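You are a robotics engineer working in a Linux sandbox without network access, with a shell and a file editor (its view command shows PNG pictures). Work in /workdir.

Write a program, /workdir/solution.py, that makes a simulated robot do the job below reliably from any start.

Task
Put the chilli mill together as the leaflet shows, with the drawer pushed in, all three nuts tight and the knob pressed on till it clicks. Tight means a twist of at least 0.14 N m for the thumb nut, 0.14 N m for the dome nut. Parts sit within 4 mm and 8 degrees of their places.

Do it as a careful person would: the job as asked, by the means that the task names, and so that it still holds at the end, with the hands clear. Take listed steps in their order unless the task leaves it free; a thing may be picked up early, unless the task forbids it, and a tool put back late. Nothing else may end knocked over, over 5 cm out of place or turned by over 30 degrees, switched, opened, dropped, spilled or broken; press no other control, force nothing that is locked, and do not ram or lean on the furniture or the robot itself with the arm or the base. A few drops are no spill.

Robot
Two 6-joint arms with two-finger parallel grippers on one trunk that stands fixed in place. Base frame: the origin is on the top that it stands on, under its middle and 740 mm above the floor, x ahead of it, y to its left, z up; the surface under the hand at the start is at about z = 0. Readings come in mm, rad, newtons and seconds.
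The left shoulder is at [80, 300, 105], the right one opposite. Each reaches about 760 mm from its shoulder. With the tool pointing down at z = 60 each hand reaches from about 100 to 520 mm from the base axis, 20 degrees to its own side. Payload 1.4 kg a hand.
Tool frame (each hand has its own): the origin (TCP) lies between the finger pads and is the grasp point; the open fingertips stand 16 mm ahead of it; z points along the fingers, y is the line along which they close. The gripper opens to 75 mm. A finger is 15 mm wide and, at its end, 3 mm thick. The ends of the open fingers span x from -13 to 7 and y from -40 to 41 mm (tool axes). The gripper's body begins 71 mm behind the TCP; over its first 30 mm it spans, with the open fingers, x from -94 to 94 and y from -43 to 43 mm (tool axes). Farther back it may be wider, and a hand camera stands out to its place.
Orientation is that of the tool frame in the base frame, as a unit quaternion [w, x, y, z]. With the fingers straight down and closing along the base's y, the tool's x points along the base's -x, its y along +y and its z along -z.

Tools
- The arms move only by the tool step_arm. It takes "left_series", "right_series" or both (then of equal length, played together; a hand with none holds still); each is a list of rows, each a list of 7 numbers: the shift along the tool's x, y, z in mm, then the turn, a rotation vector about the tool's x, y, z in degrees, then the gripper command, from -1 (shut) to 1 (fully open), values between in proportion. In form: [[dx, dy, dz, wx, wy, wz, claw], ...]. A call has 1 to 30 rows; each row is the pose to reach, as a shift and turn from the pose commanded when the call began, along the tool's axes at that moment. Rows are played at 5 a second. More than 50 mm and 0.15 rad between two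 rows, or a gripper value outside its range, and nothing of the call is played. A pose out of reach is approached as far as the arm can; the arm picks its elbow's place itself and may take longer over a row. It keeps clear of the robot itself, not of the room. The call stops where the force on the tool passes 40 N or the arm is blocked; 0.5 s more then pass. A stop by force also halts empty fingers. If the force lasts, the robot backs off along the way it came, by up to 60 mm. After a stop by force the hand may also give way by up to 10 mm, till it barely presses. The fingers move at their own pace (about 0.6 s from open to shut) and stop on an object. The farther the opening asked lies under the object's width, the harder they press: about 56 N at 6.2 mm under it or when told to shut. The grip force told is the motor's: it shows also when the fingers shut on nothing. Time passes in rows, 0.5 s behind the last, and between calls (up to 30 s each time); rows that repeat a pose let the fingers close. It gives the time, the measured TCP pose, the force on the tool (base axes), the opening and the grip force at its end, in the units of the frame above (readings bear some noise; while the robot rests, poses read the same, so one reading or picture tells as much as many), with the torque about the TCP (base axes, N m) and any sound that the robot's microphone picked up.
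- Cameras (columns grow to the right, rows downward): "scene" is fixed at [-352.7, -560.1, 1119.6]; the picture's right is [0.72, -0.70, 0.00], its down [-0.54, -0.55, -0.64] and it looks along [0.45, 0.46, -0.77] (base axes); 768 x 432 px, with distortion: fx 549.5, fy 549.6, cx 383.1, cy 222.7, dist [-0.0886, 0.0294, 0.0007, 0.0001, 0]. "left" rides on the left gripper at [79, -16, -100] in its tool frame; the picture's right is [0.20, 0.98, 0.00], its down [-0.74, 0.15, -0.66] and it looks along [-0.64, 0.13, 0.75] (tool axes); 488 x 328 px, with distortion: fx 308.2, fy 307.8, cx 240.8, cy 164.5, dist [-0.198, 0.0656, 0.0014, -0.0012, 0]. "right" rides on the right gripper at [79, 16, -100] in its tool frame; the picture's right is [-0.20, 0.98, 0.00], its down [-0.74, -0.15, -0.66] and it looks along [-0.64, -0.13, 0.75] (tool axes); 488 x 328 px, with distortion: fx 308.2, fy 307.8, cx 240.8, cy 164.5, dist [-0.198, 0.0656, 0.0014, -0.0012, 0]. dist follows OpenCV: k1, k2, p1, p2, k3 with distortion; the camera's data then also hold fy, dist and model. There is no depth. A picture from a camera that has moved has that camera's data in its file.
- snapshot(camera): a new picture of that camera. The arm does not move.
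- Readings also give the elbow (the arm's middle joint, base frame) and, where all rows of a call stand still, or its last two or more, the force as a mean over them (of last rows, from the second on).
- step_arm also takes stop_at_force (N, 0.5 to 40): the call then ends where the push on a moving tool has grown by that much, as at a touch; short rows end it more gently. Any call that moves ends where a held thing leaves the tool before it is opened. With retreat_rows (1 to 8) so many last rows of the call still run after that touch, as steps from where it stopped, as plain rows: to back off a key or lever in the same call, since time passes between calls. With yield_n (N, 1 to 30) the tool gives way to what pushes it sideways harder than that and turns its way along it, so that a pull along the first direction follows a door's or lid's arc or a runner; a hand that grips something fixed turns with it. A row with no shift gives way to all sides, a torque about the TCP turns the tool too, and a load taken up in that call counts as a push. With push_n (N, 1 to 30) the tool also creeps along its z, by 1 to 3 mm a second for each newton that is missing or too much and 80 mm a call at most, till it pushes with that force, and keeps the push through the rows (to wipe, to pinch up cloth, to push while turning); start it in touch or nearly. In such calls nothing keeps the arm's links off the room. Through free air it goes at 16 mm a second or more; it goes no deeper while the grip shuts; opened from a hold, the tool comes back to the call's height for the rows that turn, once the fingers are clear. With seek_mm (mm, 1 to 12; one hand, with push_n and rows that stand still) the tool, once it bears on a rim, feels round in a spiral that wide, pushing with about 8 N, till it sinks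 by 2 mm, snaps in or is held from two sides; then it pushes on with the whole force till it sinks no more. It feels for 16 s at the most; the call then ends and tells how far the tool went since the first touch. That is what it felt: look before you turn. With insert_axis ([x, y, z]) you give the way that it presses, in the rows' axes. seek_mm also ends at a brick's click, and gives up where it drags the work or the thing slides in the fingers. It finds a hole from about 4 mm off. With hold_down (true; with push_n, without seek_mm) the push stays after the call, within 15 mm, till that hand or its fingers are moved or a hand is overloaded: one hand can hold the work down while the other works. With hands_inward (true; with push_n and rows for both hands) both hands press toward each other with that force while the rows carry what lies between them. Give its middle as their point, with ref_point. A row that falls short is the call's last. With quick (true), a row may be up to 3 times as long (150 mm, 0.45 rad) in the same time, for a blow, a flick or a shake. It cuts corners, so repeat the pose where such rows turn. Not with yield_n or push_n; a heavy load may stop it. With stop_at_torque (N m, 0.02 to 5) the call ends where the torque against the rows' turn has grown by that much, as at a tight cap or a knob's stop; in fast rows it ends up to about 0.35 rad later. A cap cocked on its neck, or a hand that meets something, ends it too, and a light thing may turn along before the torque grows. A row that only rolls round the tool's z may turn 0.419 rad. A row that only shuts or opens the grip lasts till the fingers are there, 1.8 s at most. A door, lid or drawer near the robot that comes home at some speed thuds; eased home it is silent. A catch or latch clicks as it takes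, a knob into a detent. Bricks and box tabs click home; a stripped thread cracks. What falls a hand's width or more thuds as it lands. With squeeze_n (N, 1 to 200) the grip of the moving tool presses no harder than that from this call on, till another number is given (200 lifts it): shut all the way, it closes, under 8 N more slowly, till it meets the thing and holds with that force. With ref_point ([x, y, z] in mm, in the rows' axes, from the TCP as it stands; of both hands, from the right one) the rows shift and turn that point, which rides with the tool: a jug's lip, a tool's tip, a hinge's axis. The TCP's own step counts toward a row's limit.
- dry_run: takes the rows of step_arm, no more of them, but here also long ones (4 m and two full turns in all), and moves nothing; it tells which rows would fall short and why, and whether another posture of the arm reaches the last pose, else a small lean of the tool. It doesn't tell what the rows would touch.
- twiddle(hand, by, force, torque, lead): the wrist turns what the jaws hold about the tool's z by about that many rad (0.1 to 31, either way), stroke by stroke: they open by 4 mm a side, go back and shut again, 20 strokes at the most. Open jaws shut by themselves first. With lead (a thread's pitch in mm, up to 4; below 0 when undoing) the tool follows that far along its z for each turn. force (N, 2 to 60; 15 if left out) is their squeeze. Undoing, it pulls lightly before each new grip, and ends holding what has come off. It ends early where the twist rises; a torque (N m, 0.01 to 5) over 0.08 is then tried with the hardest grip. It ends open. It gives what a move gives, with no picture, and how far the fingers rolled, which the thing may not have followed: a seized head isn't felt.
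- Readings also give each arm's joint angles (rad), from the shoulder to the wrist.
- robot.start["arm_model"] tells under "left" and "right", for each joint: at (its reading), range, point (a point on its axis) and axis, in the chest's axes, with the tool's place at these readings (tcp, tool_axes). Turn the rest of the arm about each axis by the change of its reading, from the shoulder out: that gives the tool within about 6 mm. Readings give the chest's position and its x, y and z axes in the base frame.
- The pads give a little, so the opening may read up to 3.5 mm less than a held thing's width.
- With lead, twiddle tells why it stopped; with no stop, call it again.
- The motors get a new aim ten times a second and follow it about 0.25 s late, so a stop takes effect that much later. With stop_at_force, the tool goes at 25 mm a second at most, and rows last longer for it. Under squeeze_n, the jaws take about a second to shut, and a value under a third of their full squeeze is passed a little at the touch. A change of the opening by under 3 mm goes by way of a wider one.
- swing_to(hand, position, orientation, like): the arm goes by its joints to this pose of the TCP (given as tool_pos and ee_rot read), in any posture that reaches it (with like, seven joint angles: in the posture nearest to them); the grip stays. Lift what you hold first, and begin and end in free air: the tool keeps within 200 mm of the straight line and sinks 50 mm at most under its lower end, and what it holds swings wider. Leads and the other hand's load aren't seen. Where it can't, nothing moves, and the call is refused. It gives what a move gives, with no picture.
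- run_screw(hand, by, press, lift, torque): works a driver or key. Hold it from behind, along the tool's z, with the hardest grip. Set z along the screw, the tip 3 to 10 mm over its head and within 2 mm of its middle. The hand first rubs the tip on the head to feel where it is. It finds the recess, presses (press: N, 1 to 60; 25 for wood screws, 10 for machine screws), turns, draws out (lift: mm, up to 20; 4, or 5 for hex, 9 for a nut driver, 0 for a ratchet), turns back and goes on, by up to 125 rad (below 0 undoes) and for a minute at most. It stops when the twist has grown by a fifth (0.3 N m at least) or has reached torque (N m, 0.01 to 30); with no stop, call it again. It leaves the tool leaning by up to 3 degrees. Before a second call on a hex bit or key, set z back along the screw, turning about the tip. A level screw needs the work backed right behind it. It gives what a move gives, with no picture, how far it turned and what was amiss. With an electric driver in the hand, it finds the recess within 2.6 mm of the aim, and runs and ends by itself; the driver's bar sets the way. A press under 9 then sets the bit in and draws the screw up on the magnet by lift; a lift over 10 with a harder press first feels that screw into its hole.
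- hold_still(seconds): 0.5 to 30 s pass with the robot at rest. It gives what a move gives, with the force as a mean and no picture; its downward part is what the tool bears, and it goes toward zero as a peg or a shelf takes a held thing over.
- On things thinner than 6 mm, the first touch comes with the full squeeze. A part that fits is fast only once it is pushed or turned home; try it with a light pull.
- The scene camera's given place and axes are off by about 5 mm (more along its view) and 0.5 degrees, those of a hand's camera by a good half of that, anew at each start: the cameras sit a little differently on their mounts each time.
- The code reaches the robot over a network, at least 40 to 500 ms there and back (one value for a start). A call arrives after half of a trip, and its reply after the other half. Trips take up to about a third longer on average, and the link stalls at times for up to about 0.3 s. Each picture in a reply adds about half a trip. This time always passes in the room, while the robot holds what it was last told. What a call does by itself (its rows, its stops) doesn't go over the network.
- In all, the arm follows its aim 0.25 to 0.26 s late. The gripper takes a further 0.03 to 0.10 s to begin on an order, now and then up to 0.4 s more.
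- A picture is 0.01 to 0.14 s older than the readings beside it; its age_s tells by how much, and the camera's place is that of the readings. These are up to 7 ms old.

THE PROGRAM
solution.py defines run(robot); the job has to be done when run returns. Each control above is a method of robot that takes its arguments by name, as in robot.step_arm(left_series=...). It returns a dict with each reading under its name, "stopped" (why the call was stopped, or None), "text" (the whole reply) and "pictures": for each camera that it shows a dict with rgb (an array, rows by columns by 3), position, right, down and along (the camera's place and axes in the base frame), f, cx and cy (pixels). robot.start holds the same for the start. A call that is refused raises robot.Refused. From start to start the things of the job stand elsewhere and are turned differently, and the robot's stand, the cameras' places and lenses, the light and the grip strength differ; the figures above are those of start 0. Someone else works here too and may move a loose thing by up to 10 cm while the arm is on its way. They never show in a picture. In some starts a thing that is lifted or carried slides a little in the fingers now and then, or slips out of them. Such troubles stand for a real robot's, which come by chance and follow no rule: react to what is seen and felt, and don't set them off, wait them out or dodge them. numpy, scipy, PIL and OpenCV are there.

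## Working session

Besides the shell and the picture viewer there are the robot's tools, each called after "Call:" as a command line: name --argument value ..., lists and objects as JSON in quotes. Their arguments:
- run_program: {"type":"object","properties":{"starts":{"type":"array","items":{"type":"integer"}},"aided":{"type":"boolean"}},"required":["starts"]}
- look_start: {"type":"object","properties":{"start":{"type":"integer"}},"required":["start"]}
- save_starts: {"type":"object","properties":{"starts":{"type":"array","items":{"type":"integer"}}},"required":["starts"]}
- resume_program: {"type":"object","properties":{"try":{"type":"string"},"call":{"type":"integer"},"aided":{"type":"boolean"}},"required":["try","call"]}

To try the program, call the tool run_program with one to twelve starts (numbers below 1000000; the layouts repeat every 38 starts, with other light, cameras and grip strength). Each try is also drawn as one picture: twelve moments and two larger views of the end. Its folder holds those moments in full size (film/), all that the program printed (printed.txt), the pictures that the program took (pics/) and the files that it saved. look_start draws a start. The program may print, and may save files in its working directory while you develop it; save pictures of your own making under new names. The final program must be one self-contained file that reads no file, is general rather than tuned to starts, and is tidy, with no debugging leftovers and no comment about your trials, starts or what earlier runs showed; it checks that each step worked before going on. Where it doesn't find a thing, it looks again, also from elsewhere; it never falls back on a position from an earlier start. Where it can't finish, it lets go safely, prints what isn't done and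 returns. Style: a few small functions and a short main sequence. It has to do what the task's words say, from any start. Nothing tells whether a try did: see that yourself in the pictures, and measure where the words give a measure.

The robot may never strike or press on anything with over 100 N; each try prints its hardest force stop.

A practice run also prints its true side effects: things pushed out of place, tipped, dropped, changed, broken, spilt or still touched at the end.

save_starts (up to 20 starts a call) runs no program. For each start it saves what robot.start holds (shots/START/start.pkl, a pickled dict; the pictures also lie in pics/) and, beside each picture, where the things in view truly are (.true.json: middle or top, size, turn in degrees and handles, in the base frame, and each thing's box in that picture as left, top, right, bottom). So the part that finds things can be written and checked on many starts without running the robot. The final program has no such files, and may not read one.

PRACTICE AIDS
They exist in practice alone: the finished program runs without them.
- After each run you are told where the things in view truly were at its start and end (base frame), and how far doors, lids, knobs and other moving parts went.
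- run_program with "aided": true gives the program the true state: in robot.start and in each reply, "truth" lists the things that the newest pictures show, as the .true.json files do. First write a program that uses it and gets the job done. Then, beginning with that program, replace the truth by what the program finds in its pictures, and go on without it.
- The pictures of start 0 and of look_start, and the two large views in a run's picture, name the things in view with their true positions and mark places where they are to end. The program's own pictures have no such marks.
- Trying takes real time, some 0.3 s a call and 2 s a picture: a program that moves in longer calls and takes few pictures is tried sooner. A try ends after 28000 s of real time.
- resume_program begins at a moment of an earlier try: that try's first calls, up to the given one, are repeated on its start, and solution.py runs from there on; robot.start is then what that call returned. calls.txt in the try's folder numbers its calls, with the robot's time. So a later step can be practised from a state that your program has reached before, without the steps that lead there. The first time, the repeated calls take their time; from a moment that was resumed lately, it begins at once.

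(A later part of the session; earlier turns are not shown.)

```bash
cd /workdir/dev; cat src/80_fit.py
```

```text
# ---------------------------------------------------------------- fitting

@dataclass
class Gate:
    """A height over its seat at which a part may catch, and the way in which it is worked past that."""
    height: float
    way: object = None
    radius: float = 0
    tilt: float = 0
    turn: float = 0
    depth: float = 6        # how far it can go on below


@dataclass
class Seat:
    """Where a kind of part belongs in the case's frame, and what lies on its way there."""
    kind: Kind
    place: tuple
    gates: tuple = ()
    proud: float = 0        # how high it rests before it is screwed or pressed home
    hover: float = 5


def wobble(gate, above, attempt, skid):
    """Poses over the seat that come down on a gate and circle there, low side first, making up for the skid."""
    fall = np.arange(above, 2, -3)[1:]
    row = np.arange(-len(fall), 30)
    angle = row * np.pi / (5 if gate.tilt else 3)
    vigour = np.interp(row, (2, 6, 20, 28), (0, 0.6, 1, 0)) * (1 + 0.2 * attempt)
    tilt = gate.tilt * np.interp(row, (2, 5, 18, 27), (0, 1, 1, 0))
    x, y = np.outer(skid, np.interp(row, (0, 4, 22, 29), (0, -3, -3.5, 0))) + gate.radius * vigour * [np.cos(angle), np.sin(angle)]
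    z = np.r_[fall, np.interp(range(30), (0, 4, 22, 29), (1, -3.5, -4, -gate.depth - 3))]
    return move(x, y, gate.height + z, -tilt * np.sin(angle), tilt * np.cos(angle), gate.turn * vigour * np.sin(row * np.pi / 7))


def corner_first(gate, above, attempt, skid):
    """Poses that dip one corner of a square into its pocket, drag it into the pocket's corner and set the square straight."""
    corner = np.where(skid < 0, -1, 1) * ((1, 1), (-1, -1), (1, 1), (1, -1), (-1, 1), (1, 1))[attempt]
    row = np.arange(30)
    pitch, roll = np.outer(corner * (1, -1), np.interp(row, (0, 2, 18, 24), (0, 1, 1, 0))) * gate.tilt
    x, y = (np.outer(corner, np.interp(row, (0, 2, 7, 17, 24, 29), (0, -1, -1, 2, 1.2, 0))) * gate.radius
            + np.outer(skid, np.interp(row, (6, 10, 24, 29), (0, -2, -3, 0))))
    z = np.interp(row, (0, 2, 7, 17, 24, 29), (above, 4, -2, -4.5, -7, -gate.depth - 3))
    return move(x, y, gate.height + z, roll, pitch, gate.turn * np.interp(row, (9, 12, 22, 27), (0, 1, 1, 0)) * np.sin(row * np.pi / 4))


def work_down(bench, arm, goal, seat):
    """Lower the load onto its seat through one gate after the other."""
    def height():
        return (inv(goal) @ arm.load.pose)[2, 3]

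    for gate in seat.gates:
        first = gate is seat.gates[0]
        if not gate.way:
            align(bench, arm, goal @ move(z=gate.height + 6), 2)
            continue
        for attempt in range(7):
            if height() < gate.height - 2.5:
                break
            if attempt == 6:
                raise Trouble('the %s does not go down' % seat.kind.name)
            if attempt or first or height() > gate.height + 12:
                align(bench, arm, goal @ move(z=gate.height + (seat.hover if first else 4)), 1)
            skid = (arm.skid(arm.load.pose[:3, 3]) @ goal[:3, :3])[:2]
            steer(arm, goal @ gate.way(gate, height() - gate.height, attempt, skid))
            regard_load(bench, arm)


def bring(bench, seat, goal):
    """Fetch a part and lower it onto its seat; the hand still holds it."""
    rise = seat.gates[0].height + seat.hover + 6
    carry = fetch(bench, seat.kind, lifted(goal, rise))
    travel(bench, carry.arm, carry.goal @ move(z=rise + 14) @ inv(carry.arm.grip))
    check_grip(bench, carry)
    work_down(bench, carry.arm, carry.goal, seat)
    return carry


def on_seat(part, seat):
    off = untwist(inv(seat) @ part.pose)
    return norm(off[:3]) < (3 if part.kind is KNOB else 3.5) and norm(off[3:5]) < 6


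def confirm(bench, part, seat, views=()):
    """Count a loose part as fitted if one of two pictures shows it at the pose of its seat."""
    part.pose, views = seat, list(views)
    for index in range(2):
        views += [close_look(bench, part.middle, views)] if index == len(views) else []
        pose, part.pose = part.pose, seat
        if not track(bench, views[index], part, 2):
            part.pose = pose
        elif on_seat(part, seat):
            bench.loose.remove(part)
            bench.fitted.append(part)
            part.pose = part.pose if part.kind is CRANK else seat
            return part
    if part.pose is seat:
        bench.forget(part)
    raise Trouble('the %s is not on its seat' % part.kind.name)


def retrace(bench, seat, goal):
    """Look for a part that was lost over its seat, where it may lie or hang on a gate."""
    for part in list(bench.lost):
        if part.kind is seat.kind and norm((part.pose - goal)[:2, 3]) < 30:
            view = close_look(bench, Thing(part.shape, goal).middle)
            heights = goal[2, 3] + np.array([0, seat.proud, *(gate.height for gate in seat.gates)])
            pose, fit = max((fit_thing(view, Thing(part.shape, guess, part.kind), spread(2, 2, 2, 3, 3, 8), bench.things())
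                             for guess in move(*goal[:2, 3], heights, yaw=heading(part.pose))), key=lambda option: option[1].support)
            if fit.support > 0.42:
                part.pose = pose
                bench.lost.remove(part)
                bench.loose.append(part)


def fit_part(bench, seat):
    """Put a part on its seat, unless a mishap has left it there."""
    goal = bench.case.pose @ move(*seat.place)
    retrace(bench, seat, goal)
    for part in locate(bench, seat.kind):
        turn = heading(part.pose) - wrap(heading(part.pose) - heading(goal), 360 / part.kind.symmetry)
        place = move(*goal[:2, 3], np.clip(part.pose[2, 3], goal[2, 3], goal[2, 3] + seat.proud), yaw=turn)
        if on_seat(part, place):
            return confirm(bench, part, place)
    carry = bring(bench, seat, goal)
    part = carry.arm.load
    let_go(bench, carry.arm)
    return confirm(bench, part, carry.goal @ move(z=seat.proud), [look(bench, carry.arm)])


def clear_lane(bench):
    """Set aside what stands in the drawer's way."""
    lane = Thing(DRAWER_LANE, bench.case.pose)
    for part in list(bench.loose):
        if part.kind is not DRAWER and lane.distance(apply(part.pose, part.shape.points)).min() < 0:
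            _, carry = choose(bench, [part], lifted(bench.case.pose @ move(z=170)), aside=True)
            if not approach(bench, part, carry):
                raise Trouble("the %s is in the drawer's way" % part.kind.name)
            take(bench, part, carry)
            set_down(bench, carry.arm, carry.goal)


def slide_in(bench, arm, home):
    """Set the drawer's rear end on the ledge, put one corner into the case and then the other."""
    rear = move(65)
    mouth = home @ move(-25)
    for side in (-1, 1, -1, 1):
        row = np.arange(30)
        x = np.interp(row, (0, 3, 9, 17, 22, 29), (-14, -12, -1, 3, 10, 28))
        y = np.interp(row, (9, 16, 20, 26), (-6, 4, 4, 0)) * side
        z = np.interp(row, (0, 4, 20, 29), (4, -2.5, -2, 0.5))
        yaw = np.interp(row, (15, 22), (-11, 0)) * side + np.interp(row, (19, 22, 29), (0, 2.5, 0)) * (-1) ** row
        poses = mouth @ move(x, y, z, yaw=yaw) @ move(pitch=np.interp(row, (16, 24), (3, 0))) @ inv(rear)
        align(bench, arm, poses[0], 1.5)
        steer(arm, poses)
        regard_load(bench, arm)
        if (inv(mouth) @ arm.load.pose @ rear)[0, 3] > 15:
            return
    raise Trouble('the drawer does not go in')


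def push_home(bench, drawer, home):
    """Push the drawer in by its pull with shut fingers."""
    start, end = (pose @ move(-66) for pose in (drawer.pose @ move(-3), home @ move(8)))
    tools, own = grips(PULL)
    side, *grip = cheapest(bench.stance_costs(PULL, [end, start, move(z=30) @ start], without(bench.obstacles(), drawer), own))
    arm, tool = bench.arms[side], tools[tuple(grip)]
    arm.set_opening(0)
    travel(bench, arm, move(z=30) @ start @ tool)
    look(bench, arm)
    arm.settle(arm.line(start @ tool))
    arm.follow(arm.line(end @ move(4) @ tool, 25))
    arm.follow(arm.line(move(z=10) @ end @ move(-20) @ tool))


def fit_drawer(bench, seat):
    home = bench.case.pose @ move(*seat.place)
    drawer = locate(bench, DRAWER)[0]
    if norm((inv(home) @ drawer.pose)[:3, 3] - (-35, 0, 0)) > 45 or abs((drawer.pose - home)[2, 3]) > 7:
        clear_lane(bench)
        carry = fetch(bench, DRAWER, home @ move([-64, -103, -103], [0, 18, -18], [0, 5, 5], yaw=[0, -11, 11]))
        arm, drawer = carry.arm, carry.arm.load
        travel(bench, arm, home @ move(-104, 0, 20) @ inv(arm.grip))
        check_grip(bench, carry)
        slide_in(bench, arm, home)
        let_go(bench, arm)
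        track(bench, look(bench, arm), drawer, 3)
    push_home(bench, drawer, home)
    drawer.pose = home
    if not track(bench, close_look(bench, apply(home, np.array([[-45, 0, 22]]))[0]), drawer, 3):
        bench.forget(drawer)
        raise Trouble('the drawer is not seen in the case')
    if (inv(home) @ drawer.pose)[0, 3] < -2.5:
        raise Trouble('the drawer is not pushed in')
    drawer.pose = home
    bench.loose.remove(drawer)
    bench.fitted.append(drawer)


def best_stroke(bench, kind, pose, obstacles):
    """The arm and the tool poses, in the nut's frame, of the longest clockwise turn that there is room for."""
    tools, own = grips(kind)
    costs = bench.stance_costs(kind, [pose] * 3, obstacles, 1.5 * own) + BLOCKED * np.array([bool(arm.load) for arm in bench.arms])[:, None, None, None]
    worst = np.maximum.accumulate([np.roll(costs, steps, 1) for steps in range(19)])
    steps, side, *grip = cheapest(worst + 80 / (np.arange(19) + 0.01)[:, None, None, None, None])
    if worst[(steps, side, *grip)] >= BLOCKED or steps < 3:
        raise Trouble('there is no room to turn the %s' % kind.name)
    return bench.arms[side], move(yaw=-np.linspace(0, 10 * steps, steps // 2 + 2)) @ tools[tuple(grip)]


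def stroke(arm, turn, width):
    """Open, swing back, grip lightly and turn along these joint rows."""
    back = turn[np.argmin(norm(turn - arm.read, axis=1))::-1]
    aims = arm.ahead(np.concatenate([[arm.read], back, [turn[0]] * 4, turn[1:]]))
    claws = np.where(np.arange(len(aims)) < len(back) + 3, 2 * (width + 9) / OPEN - 1, -1)
    return arm.command(aims, claws, squeeze_n=14, quick=True)


def nut_height(bench, arm, nut, goal):
    """How far over its seat a new picture shows the nut."""
    bench.fitted.remove(nut)
    view = look(bench, arm)
    pose, fit = fit_thing(view, nut, spread(1, 1, 1.5, 0.5, 0.5, 1), bench.things())
    bench.fitted.append(nut)
    if fit.support > 0.3:
        nut.pose = goal @ move(z=(inv(goal) @ pose)[2, 3])
    return (inv(goal) @ nut.pose)[2, 3]


def screw_down(bench, nut, goal):
    """Run a nut down in light, quick strokes, then tighten it till two slow ones in a row meet the torque."""
    arm, tools = best_stroke(bench, nut.kind, goal, without(bench.obstacles(), nut))
    height, width = (inv(goal) @ nut.pose)[2, 3], nut.kind.width
    arm.set_opening(width + 14)
    travel(bench, arm, goal @ move(z=height + 15) @ tools[0] @ move(z=-25))
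    look(bench, arm)
    arm.settle(arm.line(goal @ move(z=height) @ tools[0]))
    for count in range(60):
        reply = stroke(arm, arm.nearest(goal @ move(z=height - 0.3) @ tools), width)
        if count % 2 or height < 2.5 or reply['stopped']:
            height = nut_height(bench, arm, nut, goal)
        if height < 1.2 or not arm.holds(nut.kind):
            break
    angles = np.arange(2, min((len(tools) - 2) * 20, 110), 3.0)
    tight = 0
    for _ in range(16):
        pose = goal @ move(z=max(height - 0.3, 0))
        turn = arm.nearest(pose @ tools)
        arm.set_opening(width + 10)
        arm.follow(turn[np.argmin(norm(turn - arm.read, axis=1))::-1])
        height = nut_height(bench, arm, nut, goal)
        arm.settle(arm.line(pose @ tools[0]))
        arm.set_opening(0, squeeze_n=200)
        if not arm.holds(nut.kind):
            break
        reply = arm.follow(arm.nearest(pose @ move(yaw=-angles) @ tools[0]), stop_at_torque=0.25)
        tight = tight + 1 if reply['stopped'] and arm.holds(nut.kind) else 0
        if tight == 2:
            break
    let_go(bench, arm)
    if tight < 2 or nut_height(bench, arm, nut, goal) > 2.5:
        raise Trouble('the %s does not get tight' % nut.kind.name)


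def fitted_at(bench, seat):
    """The part on a seat, fitted now if it is not there yet."""
    place = bench.case.pose @ move(*seat.place)
    there = [part for part in bench.fitted if part.kind is seat.kind and norm((part.pose - place)[:3, 3]) < 15]
    return there[0] if there else fit_part(bench, seat)


def fit_thumb_nut(bench, seat):
    screw_down(bench, fitted_at(bench, seat), bench.case.pose @ move(*seat.place))


def crank_pin(bench):
    """The crank, and the pose of its pin's foot."""
    crank = next(part for part in bench.fitted if part.kind is CRANK)
    return crank, move(*bench.case.pose[:2, 3], crank.pose[2, 3], yaw=heading(crank.pose)) @ move(y=-78.1)


def fit_dome_nut(bench, seat):
    """The spindle turns freely, so the right hand holds the crank while the left one screws."""
    nut, goal = fitted_at(bench, seat), bench.case.pose @ move(*seat.place)
    (crank, pin), (tools, own), holder = crank_pin(bench), grips(CRANK_PIN), bench.arms[1]
    turning = [Thing(HAND, goal @ move(z=20, yaw=yaw) @ move(pitch=150)) for yaw in (-20, -90)]
    costs = bench.stance_costs(CRANK_PIN, [pin], without(bench.obstacles(), crank) + turning, own, dip=-0.3)[1]
    if costs.min() >= BLOCKED:
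        raise Trouble('the crank cannot be held')
    tool = tools[cheapest(costs)]
    holder.set_opening(30)
    travel(bench, holder, move(z=15) @ pin @ tool @ move(z=-30))
    track(bench, look(bench, holder), crank, 4)
    holder.settle(holder.line(crank_pin(bench)[1] @ tool))
    holder.set_opening(0, squeeze_n=200)
    holder.load, holder.grip = crank, inv(holder.tool) @ crank.pose
    if not 3 < holder.opening < 16:
        raise Trouble('the crank cannot be held')
    screw_down(bench, nut, goal)
    let_go(bench, holder)
    track(bench, look(bench, holder), crank, 4)


def press(arm, force):
    """Press the load straight down with a force, then ease off."""
    here = arm.read
    strain = arm.strain(here, arm.load.pose[:3, 3], (0, 0, -force))
    shares = np.array([0.3, 0.6, 0.8, 1, 1, 1, 0.5, 0])[:, None]
    return arm.command(here + shares * strain + arm.lead(here, shares * np.clip(strain / 0.01, -1, 1)))


def press_home(bench, arm, goal):
    """Press the knob on till it is heard to snap, or is seen to be home after a firm press."""
    for force in (6, 12, 18, 24, 30):
        snapped = press(arm, force).get('heard') in ('snap', 'click')
        regard_load(bench, arm)
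        if (arm.load.pose - goal)[2, 3] < (3 if snapped else 1.5 if force > 12 else -np.inf):
            return
    raise Trouble('the knob does not click')


def turn_crank(bench, arm, place):
    """Bring the knob in the hand to its place: that turns the crank as in the leaflet and sets the spindle straight."""
    crank, axis = crank_pin(bench)[0], bench.case.pose
    for _ in range(5):
        knob = arm.load.pose
        x, y = (inv(axis) @ knob)[:2, 3]
        angle = np.degrees(np.arctan2(x, -y))
        crank.pose = axis @ move(z=(crank.pose - axis)[2, 3], yaw=angle)
        if norm((knob - place)[:3, 3] * (1, 0.8, 0.6)) < 1.2:
            return
        share = np.linspace(0, 1, int(abs(angle) / 1.5) + 3)
        arc = (axis @ move(yaw=-angle * share) @ inv(axis) @ knob)[:, :3, 3]
        arc += np.outer(share, place[:3, 3] - arc[-1])
        arm.settle(arm.nearest(move(*(arc - knob[:3, 3]).T) @ arm.tool, arm.grip[:3, 3]))
        regard_load(bench, arm)


def fit_knob(bench, seat):
    """Put the knob on its pin, or grip it there if a mishap has left it so; press it on and set the crank."""
    goal = crank_pin(bench)[1] @ move(z=5.4)
    retrace(bench, seat, goal)
    knob = locate(bench, KNOB)[0]
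    if norm((knob.pose - goal)[:3, 3]) < 12:
        _, carry = choose(bench, [knob], lifted(goal))
        if not approach(bench, knob, carry):
            raise Trouble('the knob is not on its pin')
        grasp(bench, knob, carry)
    else:
        carry = bring(bench, seat, goal)
    arm, knob, place = carry.arm, carry.arm.load, bench.case.pose @ move(*seat.place)
    try:
        press_home(bench, arm, goal)
        bench.unsteady = CRANK, KNOB, SPINDLE, LID, SPACER, DOME
        turn_crank(bench, arm, place)
    finally:
        let_go(bench, arm)
    confirm(bench, knob, place @ move(yaw=heading(knob.pose)), [look(bench, arm)])
```

```bash
cd /workdir/dev; cat exp.py; cat again.py; cat ed.py; cat build.py; cat p.py; cat /tmp/pall.py; cat g.sh
```

```text
import harness as H; from harness import log,state
import traceback,time
H.trace('plan','approach')
from truth import *
TRUE={}
def tru(*names):
    return ' '.join('%s%s y%d t%d'%(t['name'].split()[-1],np.array(t['centre']),t['yaw'],t['tilt']) for t in H.R.last.get('truth',[]) if (not names or any(n in t['name'] for n in names)) and t['name'] in NAMES and (t['centre'][2]>65 or names and names[0] in t['name']))
def spy(name,after=None,before=None,quiet=False):
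    f=getattr(mill,name)
    def g(*a,**k):
        if before: before(*a)
        q=H.QUIET[0]; H.QUIET[0]=q or quiet
        try: r=f(*a,**k)
        finally: H.QUIET[0]=q
        if after: after(r,*a)
        return r
    g.__name__=name; setattr(mill,name,g); mill.STEPS=tuple((g if s is f else s,seat) for s,seat in mill.STEPS)
def desc(p): return '%s %s lean %.0f'%(p.kind.name,p.middle.round(),lean(p.pose))
def recog(r,b,v,bare,*a):
    for p in b.loose: H.mark(v,v.edges([p],b.things())[:,0])
    for s in r: H.mark(v,s+np.random.randn(200,3)*2,0)
    log('recognise',len(r),'left; missing',[k.name for k in b.missing()])
spy('find_mill',lambda r,b: log('MILL',untwist(b.case.pose)),quiet=True)
spy('recognise',recog,quiet=True)
spy('identify',lambda r,b,v,s,t: log('   identify',s.round(),t,'->',desc(r[0]),'%.2f'%r[1]) if r[1]>.4 else 0,quiet=True)
spy('close_look',before=lambda b,p,*a: log('close_look',p.round()))
spy('search',lambda r,b,d: log('SEARCHED',[desc(p) for p in b.loose],'missing',[k.name for k in b.missing()]))
spy('nut_height',lambda r,b,a,n,g: log('HEIGHT %.1f'%r,tru('nut','crank')))
spy('stroke',lambda r,a,t,w: log('   stroke T',np.array(r[a.side+'_wrist_torque']),'w',a.opening))
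spy('best_stroke',lambda r,*a: log('best_stroke',r[0].side,len(r[1]),'tilt %.0f'%(180-lean(r[1][0]))))
spy('regard_load',lambda r,b,a: log('  load',a.load.kind.name,untwist(inv(b.case.pose)@a.load.pose),tru(a.load.kind.name.split()[-1],'spindle')))
spy('press',lambda r,a,F: log('press',F,r[a.side+'_contact_force']))

spy('let_go',lambda r,b,a: log('let go',a.tool[:3,3]))
spy('confirm',lambda r,b,*a: log('CONFIRMED',r.kind.name,tru()))

spy('track',lambda r,b,v,p,s: log('  NOT TRACKED',p.kind.name) if not r else 0)
LIMIT=[1e9]
def attempt(b,f,*a):
    name=f.__name__
    if a and isinstance(a[0],Seat): i=[s for _,s in mill.STEPS].index(a[0]); name='%d %s'%(i,a[0].kind.name); H.save(str(i) if not os.path.exists('ck_%d.pkl'%i) else '%d_%d'%(i,H.R.n),b)
    if H.R.sim>LIMIT[0] and f.__name__!='make_room': raise Over
    log('STEP',name)
    try: f(b,*a); log('DONE',name); return True
    except Trouble as e:
        log('TROUBLE',e); print(name,':',e)
        try: mill.recover(b)
        except Trouble as e: log('TROUBLE in recover',e); print('recover:',e)
mill.attempt=attempt
import os
def main(robot,limit=1e9,ck=None,first=0,last=99):
    R=H.begin(robot); LIMIT[0]=limit
    try:
        if not ck: mill.STEPS=mill.STEPS[:last+1]; mill.run(R)
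        else:
            b=H.restore(ck)
            for f,seat in mill.STEPS[first:last+1]:
                if not any(attempt(b,f,seat) or (attempt(b,mill.inspect,[s for _,s in mill.STEPS].index(seat)) and False) for _ in range(3)): break
            for a in b.arms: mill.make_room(b,a)
    except Over: print('OVER TIME')
    except Exception: log(traceback.format_exc()); print(traceback.format_exc()[-600:])
    finally: H.end()

def light(v):
    import copy
    w=copy.copy(v); w.rgb=np.uint8(v.rgb); w.smooth=None
    for k in ('gradients','grain'): w.__dict__.pop(k,0)
    return w
def keep(b,views,part): H.save('v%d'%H.R.n,(b,[light(v) for v in views],part,H.R.last.get('truth',[])))
def said(r,b,views,part):
    t=Thing(part.shape,r[0],part.kind); log('LIKELIEST',desc(part),'->',desc(t),'%.2f'%r[1],'| TRUE',true_of(part.kind,t.middle))
    for v in views: H.mark(v,v.edges([t])[:,0])
def true_of(kind,near):
    ts=[t for t in H.R.last.get('truth',[]) if t['name'] in NAMES and NAMES[t['name']][0] is kind]
    t=min(ts,key=lambda t: norm(t['centre']-near),default=None)
    return t and (t['centre'],t['tilt'])
spy('likeliest',said,before=keep,quiet=True)
def chaos(robot,limit):
    R=H.begin(robot); rng=np.random.default_rng(H.START); b=Bench(R); res=[]
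    try:
        attempt(b,mill.survey)
        seats=[s for _,s in mill.STEPS[:5]+mill.STEPS[6:]]; w=np.array([1,1.5,2,1,2.5,1.5,1.5,2,3,3.]); order=rng.choice(10,10,False,w/w.sum())
        for i in order:
            if R.sim>limit: break
            seat=seats[i]; kind=seat.kind; goal=b.case.pose@move(*seat.place); rise=seat.gates[0].height+seat.hover+6 if seat.gates else 0
            way=lifted(goal,rise) if seat.gates else goal@move([-64,-103,-103],[0,18,-18],[0,5,5],yaw=[0,-11,11]); st={}
            def over(c): return (c.goal@move(z=rise+14) if seat.gates else goal@move(-104,0,20))@inv(c.arm.grip)
            def drop(b):
                c=mill.fetch(b,kind,way); a=c.arm; mill.make_room(b,a); path=b.route(a,a.nearest(over(c))); aims=a.ahead(path); k=int(rng.uniform(0,.75)*len(path))
                a.command(aims[:k+3],np.where(np.arange(len(aims[:k+3]))<k,-1,min(2*(kind.width+14)/OPEN-1,1))); log('DROPPED',kind.name,a.tool[:3,3]); st['dropped']=R.sim
                a.set_opening(0); mill.regard_load(b,a)
            def again(b):
                if kind is NUT and len([p for p in b.loose if p.kind is NUT])==1 and not st.get('both'): st['both']=1; mill.search(b,lambda: NUT not in b.missing())
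                keepoff=[p for p in b.loose if p in before and p.kind is kind]
                for p in keepoff: p.kind=CRANK_PIN
                try: c=mill.fetch(b,kind,way)
                finally:
                    for p in keepoff: p.kind=kind
                mill.travel(b,c.arm,over(c)); mill.check_grip(b,c); st['tilt']=true_of(kind,c.arm.load.middle); st['t']=R.sim; mill.put_by(b,c.arm,0)
            H.save('c%d'%R.n,b)
            for _ in range(2):
                if 'dropped' not in st: attempt(b,drop)
            before=list(b.loose)
            for n in range(4):
                if 'tilt' not in st and R.sim-st.get('dropped',0)<420: attempt(b,again)
            r='%s %s n%d %ds'%(kind.name,'FAIL' if 'tilt' not in st else 'ok' if st['tilt'] and st['tilt'][1]<12 else 'WRONG %s'%(st['tilt'],),n,st.get('t',R.sim)-st.get('dropped',0)); log('RESULT',r); print('RESULT',r)
    except Exception: log(traceback.format_exc()); print(traceback.format_exc()[-600:])
    finally: H.end()
"""replay a logged run from a checkpoint; at(run,ck,hook) """
from cases import *
class Stop(Exception): pass
class Play:
    Refused=type('Refused',(Exception,),{})
    def __init__(s,L,n): s.L=L; s.n=n; s.start=L[0][2]; s.until=10**9
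    def __getattr__(s,name):
        if name.startswith('__'): raise AttributeError
        def g(**k):
            if s.n>=s.until: raise Stop
            s.n+=1; e=s.L[s.n]; assert e[0]==name,(s.n,e[0],name); decode(s.L,s.n); return e[2]
        return g
def at(run,ck,until=10**9):
    d=rundir(run); L=log_of(d); f=d+'/ck_%s.pkl'%ck; R=Play(L,pickle.load(open(f,'rb'))); R.until=until; b=H.restore(f,R)
    mill.Arm.settle=H._settle; H.log=lambda *a:0; H.QUIET[0]=True
    return b,R,STEPS[int(str(ck).split('_')[0])]
def sub(f,a,b,n=1):
    p='/workdir/dev/src/'+f.replace('.py','')+'.py'; s=open(p).read(); assert a in s,(f,a); open(p,'w').write(s.replace(a,b))
def func(f,name,new):
    """replace a top-level function or a method"""
    import re
    p='/workdir/dev/src/'+f.replace('.py','')+'.py'; s=open(p).read(); m=re.search(r'^( *)def %s\('%name,s,re.M); ind=m.group(1)
    e=re.compile(r'^( {0,%d}\S)'%len(ind),re.M).search(s,s.index('\n',m.start())+1); end=e.start() if e else len(s)
    old=s[m.start():end]; tail=old[len(old.rstrip('\n')):]
    open(p,'w').write(s[:m.start()]+(new.strip('\n')+tail if new else '')+s[end:])
import glob
open('/workdir/dev/mill.py','w').write(''.join(open(f).read() for f in sorted(glob.glob('/workdir/dev/src/*.py'))).rstrip()+'\n')
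import sys; sys.path.insert(0,'/workdir/dev')
from replay import *
import pickle,time
def way(b,seat):
    G=b.case.pose@move(*seat.place)
    return G@move([-64,-103,-103],[0,18,-18],[0,5,5],yaw=[0,-11,11]) if seat.kind is DRAWER else lifted(G,seat.gates[0].height+seat.hover+6)
def after(b,p,G):
    a=lean(G); h=unit(np.cross((0,0,1),G[:3,2])); f=0 if a<=p.kind.tipping else 90 if abs(a-90)<16 else a; m=apply(G,p.shape.middle)[0]
    return b.resting(p.shape,move(*m)@twist([0,0,0,*(f-a)*h])@move(*-m)@G)
def bench(s):
    if s>=100: d=rundir('019_%d'%(s-100)); return H.restore(d+'/ck_0.pkl',Fake(pickle.load(open(d+'/log.pkl','rb'))[2]))
    b=Bench(Fake(pickle.load(open(f'/workdir/shots/{s}/start.pkl','rb')))); from_truth(b,shot_truth(s)); return b
if __name__=='__main__':
  for s in map(int,sys.argv[1:]):
    b=bench(s); out=[]; t=time.time()
    for f,seat in STEPS:
        kind=seat.kind; ps=[p for p in b.loose if p.kind is kind]; G=b.case.pose@move(*seat.place)
        if not ps: out.append('-'); b.fitted.append(Thing(kind.shape,G,kind)); continue
        p=ps[0]; txt=kind.name[:3]
        try:
            for k in range(3):
                c=plan(b,p,way(b,seat)); txt+=' %s%.0f/%d'%(c.arm.side[0],c.cost,180-lean(c.tool))
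                if c.final and c.cost<BLOCKED: break
                txt+='s%d>%d'%(lean(c.skew),lean(c.goal)); p.pose=after(b,p,c.goal)
                if c.cost>=BLOCKED: raise Trouble
        except Trouble: txt+=' XXX'
        if not(c.final and c.cost<3 and k==0): out.append(txt)
        b.loose.remove(p); p.pose=G; b.fitted.append(p)
    print(s,'%.0fs'%(time.time()-t),' | '.join(out),flush=True)
import sys; sys.path.insert(0,sys.argv[1]); import mill; sys.path.insert(0,'/workdir/dev')
from p import *
for s in map(int,sys.argv[2:]):
    b=bench(s); out=[]
    for f,seat in STEPS:
        kind=seat.kind; ps=[p for p in b.loose if p.kind is kind]; G=b.case.pose@move(*seat.place)
        if not ps: b.fitted.append(Thing(kind.shape,G,kind)); continue
        p=ps[0]; txt=kind.name[-4:]
        for k in range(3):
            c=plan(b,p,way(b,seat)); txt+=' %s%.0f/%d'%(c.arm.side[0],c.cost,180-lean(c.tool))
            if c.final or c.cost>=BLOCKED: break
            p.pose=after(b,p,c.goal)
        out.append(txt); b.loose.remove(p); p.pose=G; b.fitted.append(p)
        if kind in (NUT,DOME):
            a,t=best_stroke(b,kind,G,without(b.obstacles(),p)); out[-1]+=' [%s%d/%d]'%(a.side[0],len(t),180-lean(t[0]))
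    print(s,' | '.join(out),flush=True)
#!/bin/bash
# g.sh RUN lo hi keep-pattern
f=$(ls -d /workdir/runs/${1/_/_start} | head -1)/out.txt
awk -v lo=$2 -v hi=$3 '{n=substr($1,2)+0} n>=lo&&n<=hi' $f | grep -vE "text: (stops so far: [0-9]+, the hardest at [0-9]+ N|every row is in reach)$" | grep -E "${4:-.}" | sed -E 's/ [0-9]+s\]/]/; s/([0-9]\.[0-9])[0-9]/\1/g; s/\. /  /g; s/\.\]/]/g; s/ +/ /g; s/\[ /[/g; s/ \]/]/g' | cut -c1-${5:-170}
```

```bash
cd /workdir/dev; cat harness.py; cat cases.py; cat truth.py; cat replay.py | head -60; cat lint.py; cat z.py; ls /workdir/runs | tail -15; ls /workdir/shots | wc -l; df -h /workdir | tail -1
```

```text
import os,sys,pickle,time,io
import numpy as np, cv2
import mill
np.set_printoptions(precision=2,suppress=True,linewidth=170)
class Rec:
    def __init__(s,robot,n0=0):
        s._r=robot; s.start=robot.start; s.Refused=robot.Refused; s.n=n0; s.f=open('log.pkl','wb'); s.t0=time.time(); s.c0=time.process_time(); s.sim=robot.start.get('time',0); s.pic=None; s.out=open('out.txt','w',buffering=1)
        pickle.dump(('start',{},robot.start,0),s.f); os.makedirs('ov',exist_ok=True)
    def __getattr__(s,n):
        f=getattr(s._r,n)
        def g(**k):
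            flush(); t=time.time(); r=f(**k); s.n+=1; s.sim=r.get('time',s.sim); s.last=r
            q=dict(r)
            if 'pictures' in q: q['pictures']={c:{a:(b if a!='rgb' else cv2.imencode('.png',b)[1]) for a,b in p.items()} for c,p in q['pictures'].items()}
            pickle.dump((n,k,q,time.time()-t),s.f); s.f.flush()
            if r.get('stopped'): log('STOP',n,r['stopped'])
            ex=extra(r)
            if ex and n!='snapshot': log('  text:',ex)
            return r
        return g
def extra(r):
    return ' | '.join(l for l in r.get('text','').split('\n') if l and not l.startswith(('left_','right_','time:','chest','head pan','left joints','right joints','stops so far','every row is')))[:400]
def load(p):
    out=[]
    with open(p+'/log.pkl','rb') as f:
        while True:
            try: e=pickle.load(f)
            except (EOFError,pickle.UnpicklingError): return out
            for q in e[2].get('pictures',{}).values():
                if q['rgb'].ndim<3: q['rgb']=cv2.imdecode(q['rgb'],1)
            out.append(e)
R=None; OV={}
def log(*a):
    if R is None: print(*a)
    else: print('[%d %.0fs]'%(R.n,R.sim),*[('%.2f'%x if isinstance(x,float) else x) for x in a],file=R.out)
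def flush():
    for v,n,items in OV.values(): cv2.imwrite('ov/%03d.jpg'%n,overlay(v,items),[1,88])
    OV.clear()
def overlay(v,items,k=2):
    im=cv2.resize((255*(v.rgb[...,::-1]/255)**.75).astype(np.uint8),None,fx=k,fy=k,interpolation=cv2.INTER_CUBIC)
    for uv,s in items:
        for p in ((uv+.5)*k-.5).round().astype(int):
            if 0<=p[0]<im.shape[1] and 0<=p[1]<im.shape[0]: im[p[1],p[0]]=(0,255,0) if s>.3 else (0,0,255)
    return im[::-1,::-1] if v.size[0]<600 else im
def mark(view,pts,s=1):
    OV.setdefault(id(view),(view,R.n if R else 0,[]))[2].append((view.pixels(pts),s))
_fit=mill.fit_edges
QUIET=[False]
def fit_edges(view,edges,pivot,prior,guesses=2,start=None):
    f=_fit(view,edges,pivot,prior,guesses,start)
    if R and len(edges) and not QUIET[0] and (start is not None or sys._getframe(1).f_code.co_name!='fit_thing'):
        mark(view,mill.apply(pivot@mill.twist(f.twist)@mill.inv(pivot),edges[:,0]),f.support)
    return f
mill.fit_edges=fit_edges
def named():
    d={k:v for k,v in vars(mill).items() if isinstance(v,(mill.Shape,mill.Kind))}
    d.update({k+'.shape':v.shape for k,v in d.items() if isinstance(v,mill.Kind)}); return d
def save(name,obj):
    ids={id(v):k for k,v in named().items()}
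    class P(pickle.Pickler):
        def persistent_id(s,o): return 'robot' if o is R else ids.get(id(o))
    with open('ck_%s.pkl'%name,'wb') as f: pickle.dump(R.n,f); P(f).dump(obj)
    log('CHECKPOINT',name)
def restore(path,robot=None):
    class U(pickle.Unpickler):
        def persistent_load(s,k): return robot or R if k=='robot' else named()[k]
    with open(path,'rb') as f:
        n=pickle.load(f)
        if R: R.n=n
        return U(f).load()
def begin(robot):
    global R; R=Rec(robot); return R
def end():
    flush(); print('calls',R.n,'sim %.0f real %.0f cpu %.0f'%(R.sim,time.time()-R.t0,time.process_time()-R.c0))
def trace(*names):
    """log calls of mill functions"""
    def wrapf(n,f):
        def g(*a,**k):
            r=f(*a,**k); log(n,[x.kind.name for x in a if isinstance(x,mill.Thing) and x.kind],'->',r if not isinstance(r,mill.Carry) else '%s %.1f tilt %.0f az %.0f'%(r.arm.side,r.cost,180-mill.lean(r.tool),np.degrees(np.arctan2(*(-(r.goal@r.tool)[1::-1,0]))))); return r
        return g
    for n in names: setattr(mill,n,wrapf(n,getattr(mill,n)))
_ft=mill.fit_thing
def fit_thing(view,thing,*a,**k):
    p,f=_ft(view,thing,*a,**k)
    if not QUIET[0]: log('   fit',thing.kind.name if thing.kind else '','s%d l%d'%(100*f.support,f.length),f.twist,'at',p[:3,3],'lean %.1f yaw %.1f'%(mill.lean(p),mill.heading(p)))
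    return p,f
mill.fit_thing=fit_thing
_sight=mill.Arm.sight
def sight(s,*a,**k):
    f=_sight(s,*a,**k)
    if f.length: log('   sight',s.side,'s%d l%d'%(100*f.support,f.length),f.twist)
    return f
mill.Arm.sight=sight
def state(a,tag=''):
    r=R.last; log(tag,'tcp',a.tool[:3,3],'w',a.opening,'F',np.array(r.get(a.side+'_contact_force',[])),'T',np.array(r.get(a.side+'_wrist_torque',[])),*(('load',a.load.pose[:3,3],'lean %.1f'%mill.lean(a.load.pose)) if a.load else ()))
def truth(name):
    for t in R.last.get('truth',[]):
        if name in t['name']: log('   TRUTH',t['name'],t['centre'],t['yaw'],t['tilt'])
_settle=mill.Arm.settle
def settle(s,path,*a,**k):
    n=R.n; r=_settle(s,path,*a,**k); log('     settle',R.n-n,'miss',(s.forward(s.read)-s.forward(path[-1]))[:3,3],'slack %.2f'%s.slack(s.read).min(),'STICK' if r else ''); return r
mill.Arm.settle=settle
START=int(os.getcwd().split('start')[-1].split('_')[0]) if 'runs/' in os.getcwd() else None
"""collect close views of loose parts with their true tilt"""
from replay import *
import pickle,re
class Cam(Fake):
    Refused=Exception
    def snapshot(s,camera): return s.rep
def cks(d):
    out=[]
    for f in glob.glob(d+'/ck_*.pkl'): out.append((pickle.load(open(f,'rb')),f))
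    return sorted(out)
def upgrade(b):
    b.vain_searches=0
    for a in b.arms:
        if not hasattr(a,'parked'): a.parked=a.nearest(move(*a.base, yaw=55 * np.sign(a.base[1])) @ move(170, 0, 250, pitch=160))
        a.refusals=getattr(a,"refusals",[])
    b.unsteady=CRANK,KNOB; b.dish=Thing(DISH,b.board.pose@DISH_BY_BOARD)
    return b
def view_at(d,L,n):
    R=Cam(L[0][2]); ck=cks(d); b=H.restore(([f for m,f in ck if m<=n] or [ck[0][1]])[-1],R); b=upgrade(b[0] if isinstance(b,tuple) else b)
    for name,k,rep,_ in L[max(0,n-12):n+1]:
        for a in b.arms:
            if a.side+'_ee_rot' in rep:
                a.read=a.inverse(frame(Rotation.from_quat(np.roll(rep[a.side+'_ee_rot'],-1)).as_matrix(),rep[a.side+'_tool_pos'])); a.opening=rep[a.side+'_width']
    R.rep=L[n][2]; a=b.arms[L[n][1]['camera']=='right']; a.load=None
    return b,a,look(b,a)
def log_of(d):
    out=[]
    with open(d+'/log.pkl','rb') as f:
        while True:
            try: out.append(pickle.load(f))
            except Exception: return out
def decode(L,n):
    for q in L[n][2].get('pictures',{}).values():
        if q['rgb'].ndim<3: q['rgb']=cv2.imdecode(q['rgb'],1)
if __name__=='__main__':
  H.log=lambda *a:0; os.makedirs('/tmp/cases',exist_ok=True); os.chdir('/tmp/cases')
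  for d in sys.argv[1:]:
    if not cks(d): continue
    L=log_of(d); txt=open(d+'/out.txt').read(); ns=set(); tag=d.split('/')[-1].replace('start','')
    for m in re.finditer(r'\[(\d+) \d+s\] approach',txt):
        n=int(m[1])
        while L[n][0]!='snapshot': n-=1
        ns.add(n)
    for m in re.finditer(r'\[(\d+) \d+s\] close_look',txt):
        n=int(m[1])+1
        while n<len(L) and L[n][0]!='snapshot': n+=1
        if n<len(L): ns.add(n)
    for n in sorted(ns):
        if L[n][1]['camera']=='scene': continue
        pic=L[n][2]['pictures'][L[n][1]['camera']]; eye=np.array(pic['position']); T=L[n][2].get('truth',[])
        ts=[t for t in T if t['name'] in NAMES and norm(t['centre']-eye)<260 and (t['centre'][2]<50 or t['tilt']>20 or t['name']=='burr spindle' and t['centre'][2]<80) and unit(t['centre']-eye)@pic['along']>.9]
        if not ts: continue
        decode(L,n); b,a,v=view_at(d,L,n)
        case=[t for e in L[:40] for t in e[2].get('truth',[]) if t['name']=='mill case'][0]
        off=b.case.pose[:3,3]-np.array(case['centre'])-(5.5,0,-49)
        v.rgb=None; v.__dict__.pop('gradients',0); v.__dict__.pop('grain',0); v.smooth=np.float16(v.smooth)
        for t in ts: H.save('%s_%d_%s_t%d'%(tag,n,t['name'].replace(' ','-'),t['tilt']),None) if 0 else None
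        b.robot=None
        for x in b.arms: x.robot=None
        H.R=type('R',(),{'n':0})(); H.save('%s_%d'%(tag,n),(b,v,ts,off)); H.R=None
import json,glob,numpy as np
import mill; from mill import *
NAMES={'burr ring':(RING,(0,0,9)),'burr spindle':(SPINDLE,(0,0,61)),'crank knob':(KNOB,(0,0,18)),'dome nut':(DOME,(0,0,10)),'hopper lid':(LID,(0,0,10.5)),'mill crank':(CRANK,(0,-37.5,13)),'mill drawer':(DRAWER,(5.6,0,21)),'mill hopper':(HOPPER,(0,0,29)),'spacer ring':(SPACER,(0,0,5.5)),'thumb nut':(NUT,(0,0,7.5))}
def shot_truth(s):
    out=[]
    for f in sorted(glob.glob(f'/workdir/shots/{s}/pics/*.true.json')):
        out+=json.load(open(f))['things']
    return out
def from_truth(b,truth):
    seen=set(); b.loose=[]
    for t in truth:
        key=(t['name'],*np.round(t['centre']))
        if key in seen: continue
        seen.add(key); P=move(*t['centre'],yaw=wrap(t['yaw']+90))
        if t['name']=='mill case': b.case=Thing(CASE,P@move(5.5,0,-49))
        elif 'board' in t['name']: b.board=Thing(BOARD,P@move(z=-5)); b.dish=Thing(DISH,b.board.pose@DISH_BY_BOARD)
        elif t['name'] in NAMES:
            k,c=NAMES[t['name']]
            if t.get('tilt'): P=move(*t['centre'])@move(pitch=-t['tilt'])@move(yaw=wrap(t['yaw']+90))
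            b.loose.append(Thing(k.shape,P@move(*-np.array(c)),k))
import sys,glob,os; sys.path.insert(0,'/workdir/dev')
import harness as H, mill
from mill import *
from truth import *
class Fake:
    def __init__(s,start): s.start=start
def rundir(r): return sorted(glob.glob('/workdir/runs/%s'%r.replace('_','_start',1)))[0]
def replay(r,upto=10**9):
    """yields (n, bench, arm, view, truth) for each hand snapshot; bench holds the truth of the start"""
    L=H.load(rundir(r)); start=L[0][2]; b=Bench(Fake(start)); s=int(r.split('_')[1])
    from_truth(b,(start.get('truth') or [])+shot_truth(s%38))
    for n,(name,k,rep,_) in enumerate(L):
        if n>upto: break
        for a in b.arms:
            if a.side+'_ee_rot' in rep:
                a.read=a.inverse(frame(Rotation.from_quat(np.roll(rep[a.side+'_ee_rot'],-1)).as_matrix(),rep[a.side+'_tool_pos'])); a.opening=rep[a.side+'_width']
        if name=='snapshot' and k['camera']!='scene':
            a=b.arms[k['camera']=='right']; v=View(rep['pictures'][a.side]); a.read=a.inverse(v.pose@inv(a.stated_mount)); a.anchor(v)
            yield n,b,a,v,rep.get('truth',[])
def sheet(ims,c=2,path='/tmp/a.png'):
    while len(ims)%c: ims.append(ims[0]*0)
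    cv2.imwrite(path,np.vstack([np.hstack(ims[i:i+c]) for i in range(0,len(ims),c)]))
import ast,builtins,sys
src=open('/workdir/dev/mill.py').read(); t=ast.parse(src); import mill
names={n.id for n in ast.walk(t) if isinstance(n,ast.Name) and isinstance(n.ctx,ast.Load)}
stored={n.id for n in ast.walk(t) if isinstance(n,ast.Name) and isinstance(n.ctx,ast.Store)}|{n.arg for n in ast.walk(t) if isinstance(n,ast.arg)}|{n.name for n in ast.walk(t) if isinstance(n,(ast.FunctionDef,ast.ExceptHandler))}
print('undefined',names-stored-set(dir(builtins))-set(dir(mill)))
attrs={n.attr for n in ast.walk(t) if isinstance(n,ast.Attribute)}
print('unused',[n for n in list(dir(mill))+[f.name for f in ast.walk(t) if isinstance(f,ast.FunctionDef)] if n not in names|attrs and not n.startswith('__')])
import symtable
def walk(s):
    for c in s.get_children():
        for y in c.get_symbols():
            if y.is_global() and y.get_name() not in dir(mill) and y.get_name() not in dir(builtins): print('bad global',c.get_name(),y.get_name())
        walk(c)
walk(symtable.symtable(src,'m','exec')); print(len(src.splitlines()),'lines; longest',max(map(len,src.splitlines())))
"""z.py run:id[,x,y,w] ...  crops of overlays"""
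import sys,glob,cv2,numpy as np
ims=[]
for a in sys.argv[1:]:
    r,rest=a.split(':'); v=[int(x) for x in rest.split(',')]; run=sorted(glob.glob('/workdir/runs/%s'%r.replace('_','_start',1)))[-1]
    im=cv2.imread(run+'/ov/%03d.jpg'%v[0])
    if im is None: im=cv2.resize(cv2.imread(glob.glob(run+'/pics/%03d_*.png'%v[0])[0])[::-1,::-1],None,fx=2,fy=2,interpolation=cv2.INTER_CUBIC)
    if len(v)>1: x,y,w=v[1:]; h=w*3//4; x=int(np.clip(x-w//2,0,im.shape[1]-w)); y=int(np.clip(y-h//2,0,im.shape[0]-h)); im=im[y:y+h,x:x+w]
    else: im=im[:,50:926]
    im=cv2.resize(im,(500,375),interpolation=cv2.INTER_AREA if im.shape[1]>500 else cv2.INTER_CUBIC); cv2.putText(im,a,(3,16),0,.5,(0,255,255),1); ims.append(im)
c=min(3,len(ims))
while len(ims)%c: ims.append(ims[0]*0)
cv2.imwrite('/tmp/a.png',np.vstack([np.hstack(ims[i:i+c]) for i in range(0,len(ims),c)]))
023_start7
023_start8
023_start9
024_start114
024_start117
024_start120
024_start122
024_start125
024_start128
024_start131
024_start137
024_start139
024_start146
024_start148
024_start150
38
/dev/vda        252G  9.3G   72G  12% /
```

View /workdir/start0/pics/000_scene.png

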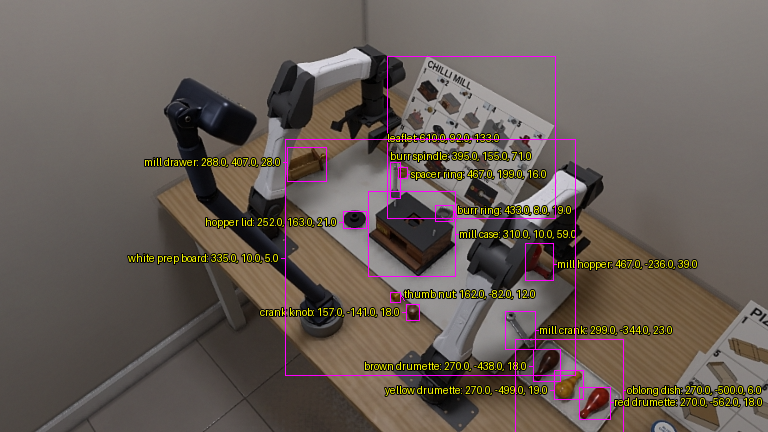

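```bash
cd /workdir/runs; grep -h "out of reach" 024_*/out.txt | cut -c1-260 | sed -E 's/^\[[0-9]+ [0-9]+s\]//' | sed -E 's/[0-9]+(\.[0-9]+)?/N/g' | sort | uniq -c | sort -rn | head; grep -h "TROUBLE" 024_*/out.txt | sed -E 's/^\[[0-9]+ [0-9]+s\]//' | sort | uniq -c | sort -rn; grep -H "out of reach" 024_*/out.txt | cut -c1-200 | head -30; for d in 024_*; do tail -2 $d/printed.txt | tr '\n' ' '; echo; done
```

```text
     22    text: right hand out of reach, approached as far as the arm can: row N (row N: the arm would meet the other arm; short by N mm and N rad)
     20    text: right hand out of reach, approached as far as the arm can: row N (row N: the arm would meet the robot's body; short by N mm and N rad)
     15    text: left hand out of reach, approached as far as the arm can: row N (row N: the arm would meet the other arm; short by N mm and N rad)
      8    text: right hand out of reach, approached as far as the arm can: row N (row N: the arm would meet the other arm; short by N mm and N rad) | stops so far: N, the hardest at N N
      4    text: left hand out of reach, approached as far as the arm can: row N (row N: the arm would meet the robot's body; short by N mm and N rad)
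      1  TROUBLE in recover a place is out of reach for the left arm
      1  TROUBLE a place is out of reach for the left arm
      1    text: right hand out of reach, approached as far as the arm can: row N (row N: the arm would meet the other arm; short by N mm and N rad) | the left upper arm leant on something, up to N N
      1    text: left hand out of reach, approached as far as the arm can: row N (row N: the arm would meet the other arm; short by N mm and N rad) | heard: thud
      4  TROUBLE the knob is not on its seat
      3  TROUBLE the thumb nut is not found
      3  TROUBLE the right arm was stopped on its way
      2  TROUBLE there is no free way for the left arm
      2  TROUBLE the left arm was stopped on its way
      2  TROUBLE the drawer has slid in the fingers
      2  TROUBLE the dome nut is not found
      1  TROUBLE there is no free way for the right arm
      1  TROUBLE the right arm does not get to its place
      1  TROUBLE the knob is in the drawer's way
      1  TROUBLE the knob does not click
      1  TROUBLE the hopper is not in the fingers
      1  TROUBLE the fingers do not close on the dome nut
      1  TROUBLE the dome nut is in the drawer's way
      1  TROUBLE the crank has slid in the fingers
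      1  TROUBLE the crank does not go down
      1  TROUBLE the burr ring is not on its seat
      1  TROUBLE the burr ring has slid in the fingers
      1  TROUBLE no grip on the spacer ring leads to its place
      1  TROUBLE in recover a place is out of reach for the left arm
      1  TROUBLE a place is out of reach for the left arm
024_start114/out.txt:[655 1202s]   text: left hand out of reach, approached as far as the arm can: row 1 (row 1: the arm would meet the robot's body; short by 6.0 mm and 0.035 rad)
024_start114/out.txt:[657 1204s]   text: left hand out of reach, approached as far as the arm can: row 1 (row 1: the arm would meet the robot's body; short by 9.0 mm and 0.017 rad)
024_start114/out.txt:[659 1206s]   text: left hand out of reach, approached as far as the arm can: row 1 (row 1: the arm would meet the robot's body; short by 7.0 mm and 0.017 rad)
024_start114/out.txt:[661 1207s]   text: left hand out of reach, approached as far as the arm can: row 1 (row 1: the arm would meet the robot's body; short by 8.0 mm and 0.017 rad)
024_start125/out.txt:[470 1137s]   text: right hand out of reach, approached as far as the arm can: row 11 (row 11: the arm would meet the robot's body; short by 8.0 mm and 0.017 rad)
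024_start125/out.txt:[471 1138s]   text: right hand out of reach, approached as far as the arm can: row 1 (row 1: the arm would meet the robot's body; short by 9.0 mm and 0.017 rad)
024_start125/out.txt:[472 1139s]   text: right hand out of reach, approached as far as the arm can: row 1 (row 1: the arm would meet the robot's body; short by 8.0 mm and 0.017 rad)
024_start125/out.txt:[529 1326s]   text: right hand out of reach, approached as far as the arm can: row 7 (row 7: the arm would meet the other arm; short by 26.0 mm and 0.07 rad)
024_start125/out.txt:[531 1328s]   text: right hand out of reach, approached as far as the arm can: row 1 (row 1: the arm would meet the other arm; short by 7.0 mm and 0.017 rad)
024_start125/out.txt:[533 1330s]   text: right hand out of reach, approached as far as the arm can: row 1 (row 1: the arm would meet the other arm; short by 10.0 mm and 0.035 rad)
024_start125/out.txt:[535 1332s]   text: right hand out of reach, approached as far as the arm can: row 1 (row 1: the arm would meet the other arm; short by 10.0 mm and 0.035 rad)
024_start125/out.txt:[537 1334s]   text: right hand out of reach, approached as far as the arm can: row 1 (row 1: the arm would meet the other arm; short by 8.0 mm and 0.017 rad)
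024_start125/out.txt:[539 1335s]   text: right hand out of reach, approached as far as the arm can: row 1 (row 1: the arm would meet the other arm; short by 9.0 mm and 0.017 rad)
024_start125/out.txt:[541 1337s]   text: right hand out of reach, approached as far as the arm can: row 1 (row 1: the arm would meet the other arm; short by 10.0 mm and 0.035 rad)
024_start125/out.txt:[547 1352s]   text: right hand out of reach, approached as far as the arm can: row 9 (row 9: the arm would meet the robot's body; short by 5.0 mm and 0.0 rad)
024_start125/out.txt:[548 1353s]   text: right hand out of reach, approached as far as the arm can: row 1 (row 1: the arm would meet the robot's body; short by 5.0 mm and 0.0 rad)
024_start125/out.txt:[549 1354s]   text: right hand out of reach, approached as far as the arm can: row 1 (row 1: the arm would meet the robot's body; short by 5.0 mm and 0.0 rad)
024_start125/out.txt:[632 1604s]   text: right hand out of reach, approached as far as the arm can: row 4 (row 4: the arm would meet the other arm; short by 9.0 mm and 0.017 rad)
024_start125/out.txt:[699 1817s]   text: right hand out of reach, approached as far as the arm can: row 20 (row 20: the arm would meet the robot's body; short by 13.0 mm and 0.017 rad)
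024_start125/out.txt:[701 1819s]   text: right hand out of reach, approached as far as the arm can: row 1 (row 1: the arm would meet the robot's body; short by 10.0 mm and 0.017 rad)
024_start125/out.txt:[703 1821s]   text: right hand out of reach, approached as far as the arm can: row 1 (row 1: the arm would meet the robot's body; short by 11.0 mm and 0.017 rad)
024_start125/out.txt:[756 1969s]   text: right hand out of reach, approached as far as the arm can: row 4 (row 4: the arm would meet the other arm; short by 12.0 mm and 0.035 rad) | the left upper arm
024_start125/out.txt:[758 1971s]   text: right hand out of reach, approached as far as the arm can: row 1 (row 1: the arm would meet the other arm; short by 13.0 mm and 0.035 rad)
024_start125/out.txt:[760 1973s]   text: right hand out of reach, approached as far as the arm can: row 1 (row 1: the arm would meet the other arm; short by 14.0 mm and 0.035 rad)
024_start125/out.txt:[762 1975s]   text: right hand out of reach, approached as far as the arm can: row 1 (row 1: the arm would meet the other arm; short by 16.0 mm and 0.035 rad)
024_start125/out.txt:[764 1977s]   text: right hand out of reach, approached as far as the arm can: row 1 (row 1: the arm would meet the other arm; short by 14.0 mm and 0.035 rad)
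024_start125/out.txt:[766 1979s]   text: right hand out of reach, approached as far as the arm can: row 1 (row 1: the arm would meet the other arm; short by 16.0 mm and 0.035 rad)
024_start125/out.txt:[768 1980s]   text: right hand out of reach, approached as far as the arm can: row 1 (row 1: the arm would meet the other arm; short by 16.0 mm and 0.035 rad)
024_start125/out.txt:[770 1982s]   text: right hand out of reach, approached as far as the arm can: row 1 (row 1: the arm would meet the other arm; short by 16.0 mm and 0.035 rad)
024_start125/out.txt:[773 1992s]   text: right hand out of reach, approached as far as the arm can: row 30 (row 30: the arm would meet the robot's body; short by 13.0 mm and 0.087 rad)
the mill is put together calls 844 sim 1529 real 3777 cpu 171 
the mill is put together calls 846 sim 1472 real 3719 cpu 161 
the mill is put together calls 789 sim 1587 real 3927 cpu 124 
the mill is put together calls 889 sim 1909 real 4819 cpu 465 
OVER TIME calls 960 sim 2517 real 4114 cpu 593 
the mill is put together calls 758 sim 1338 real 3443 cpu 135 
OVER TIME calls 1022 sim 2761 real 4962 cpu 613 
the mill is put together calls 877 sim 1929 real 4709 cpu 206 
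the mill is put together calls 893 sim 1755 real 4537 cpu 288 
the mill is put together calls 887 sim 1602 real 4238 cpu 227 
OVER TIME calls 1252 sim 2436 real 5696 cpu 318 
the mill is put together calls 833 sim 1508 real 4060 cpu 187 
```

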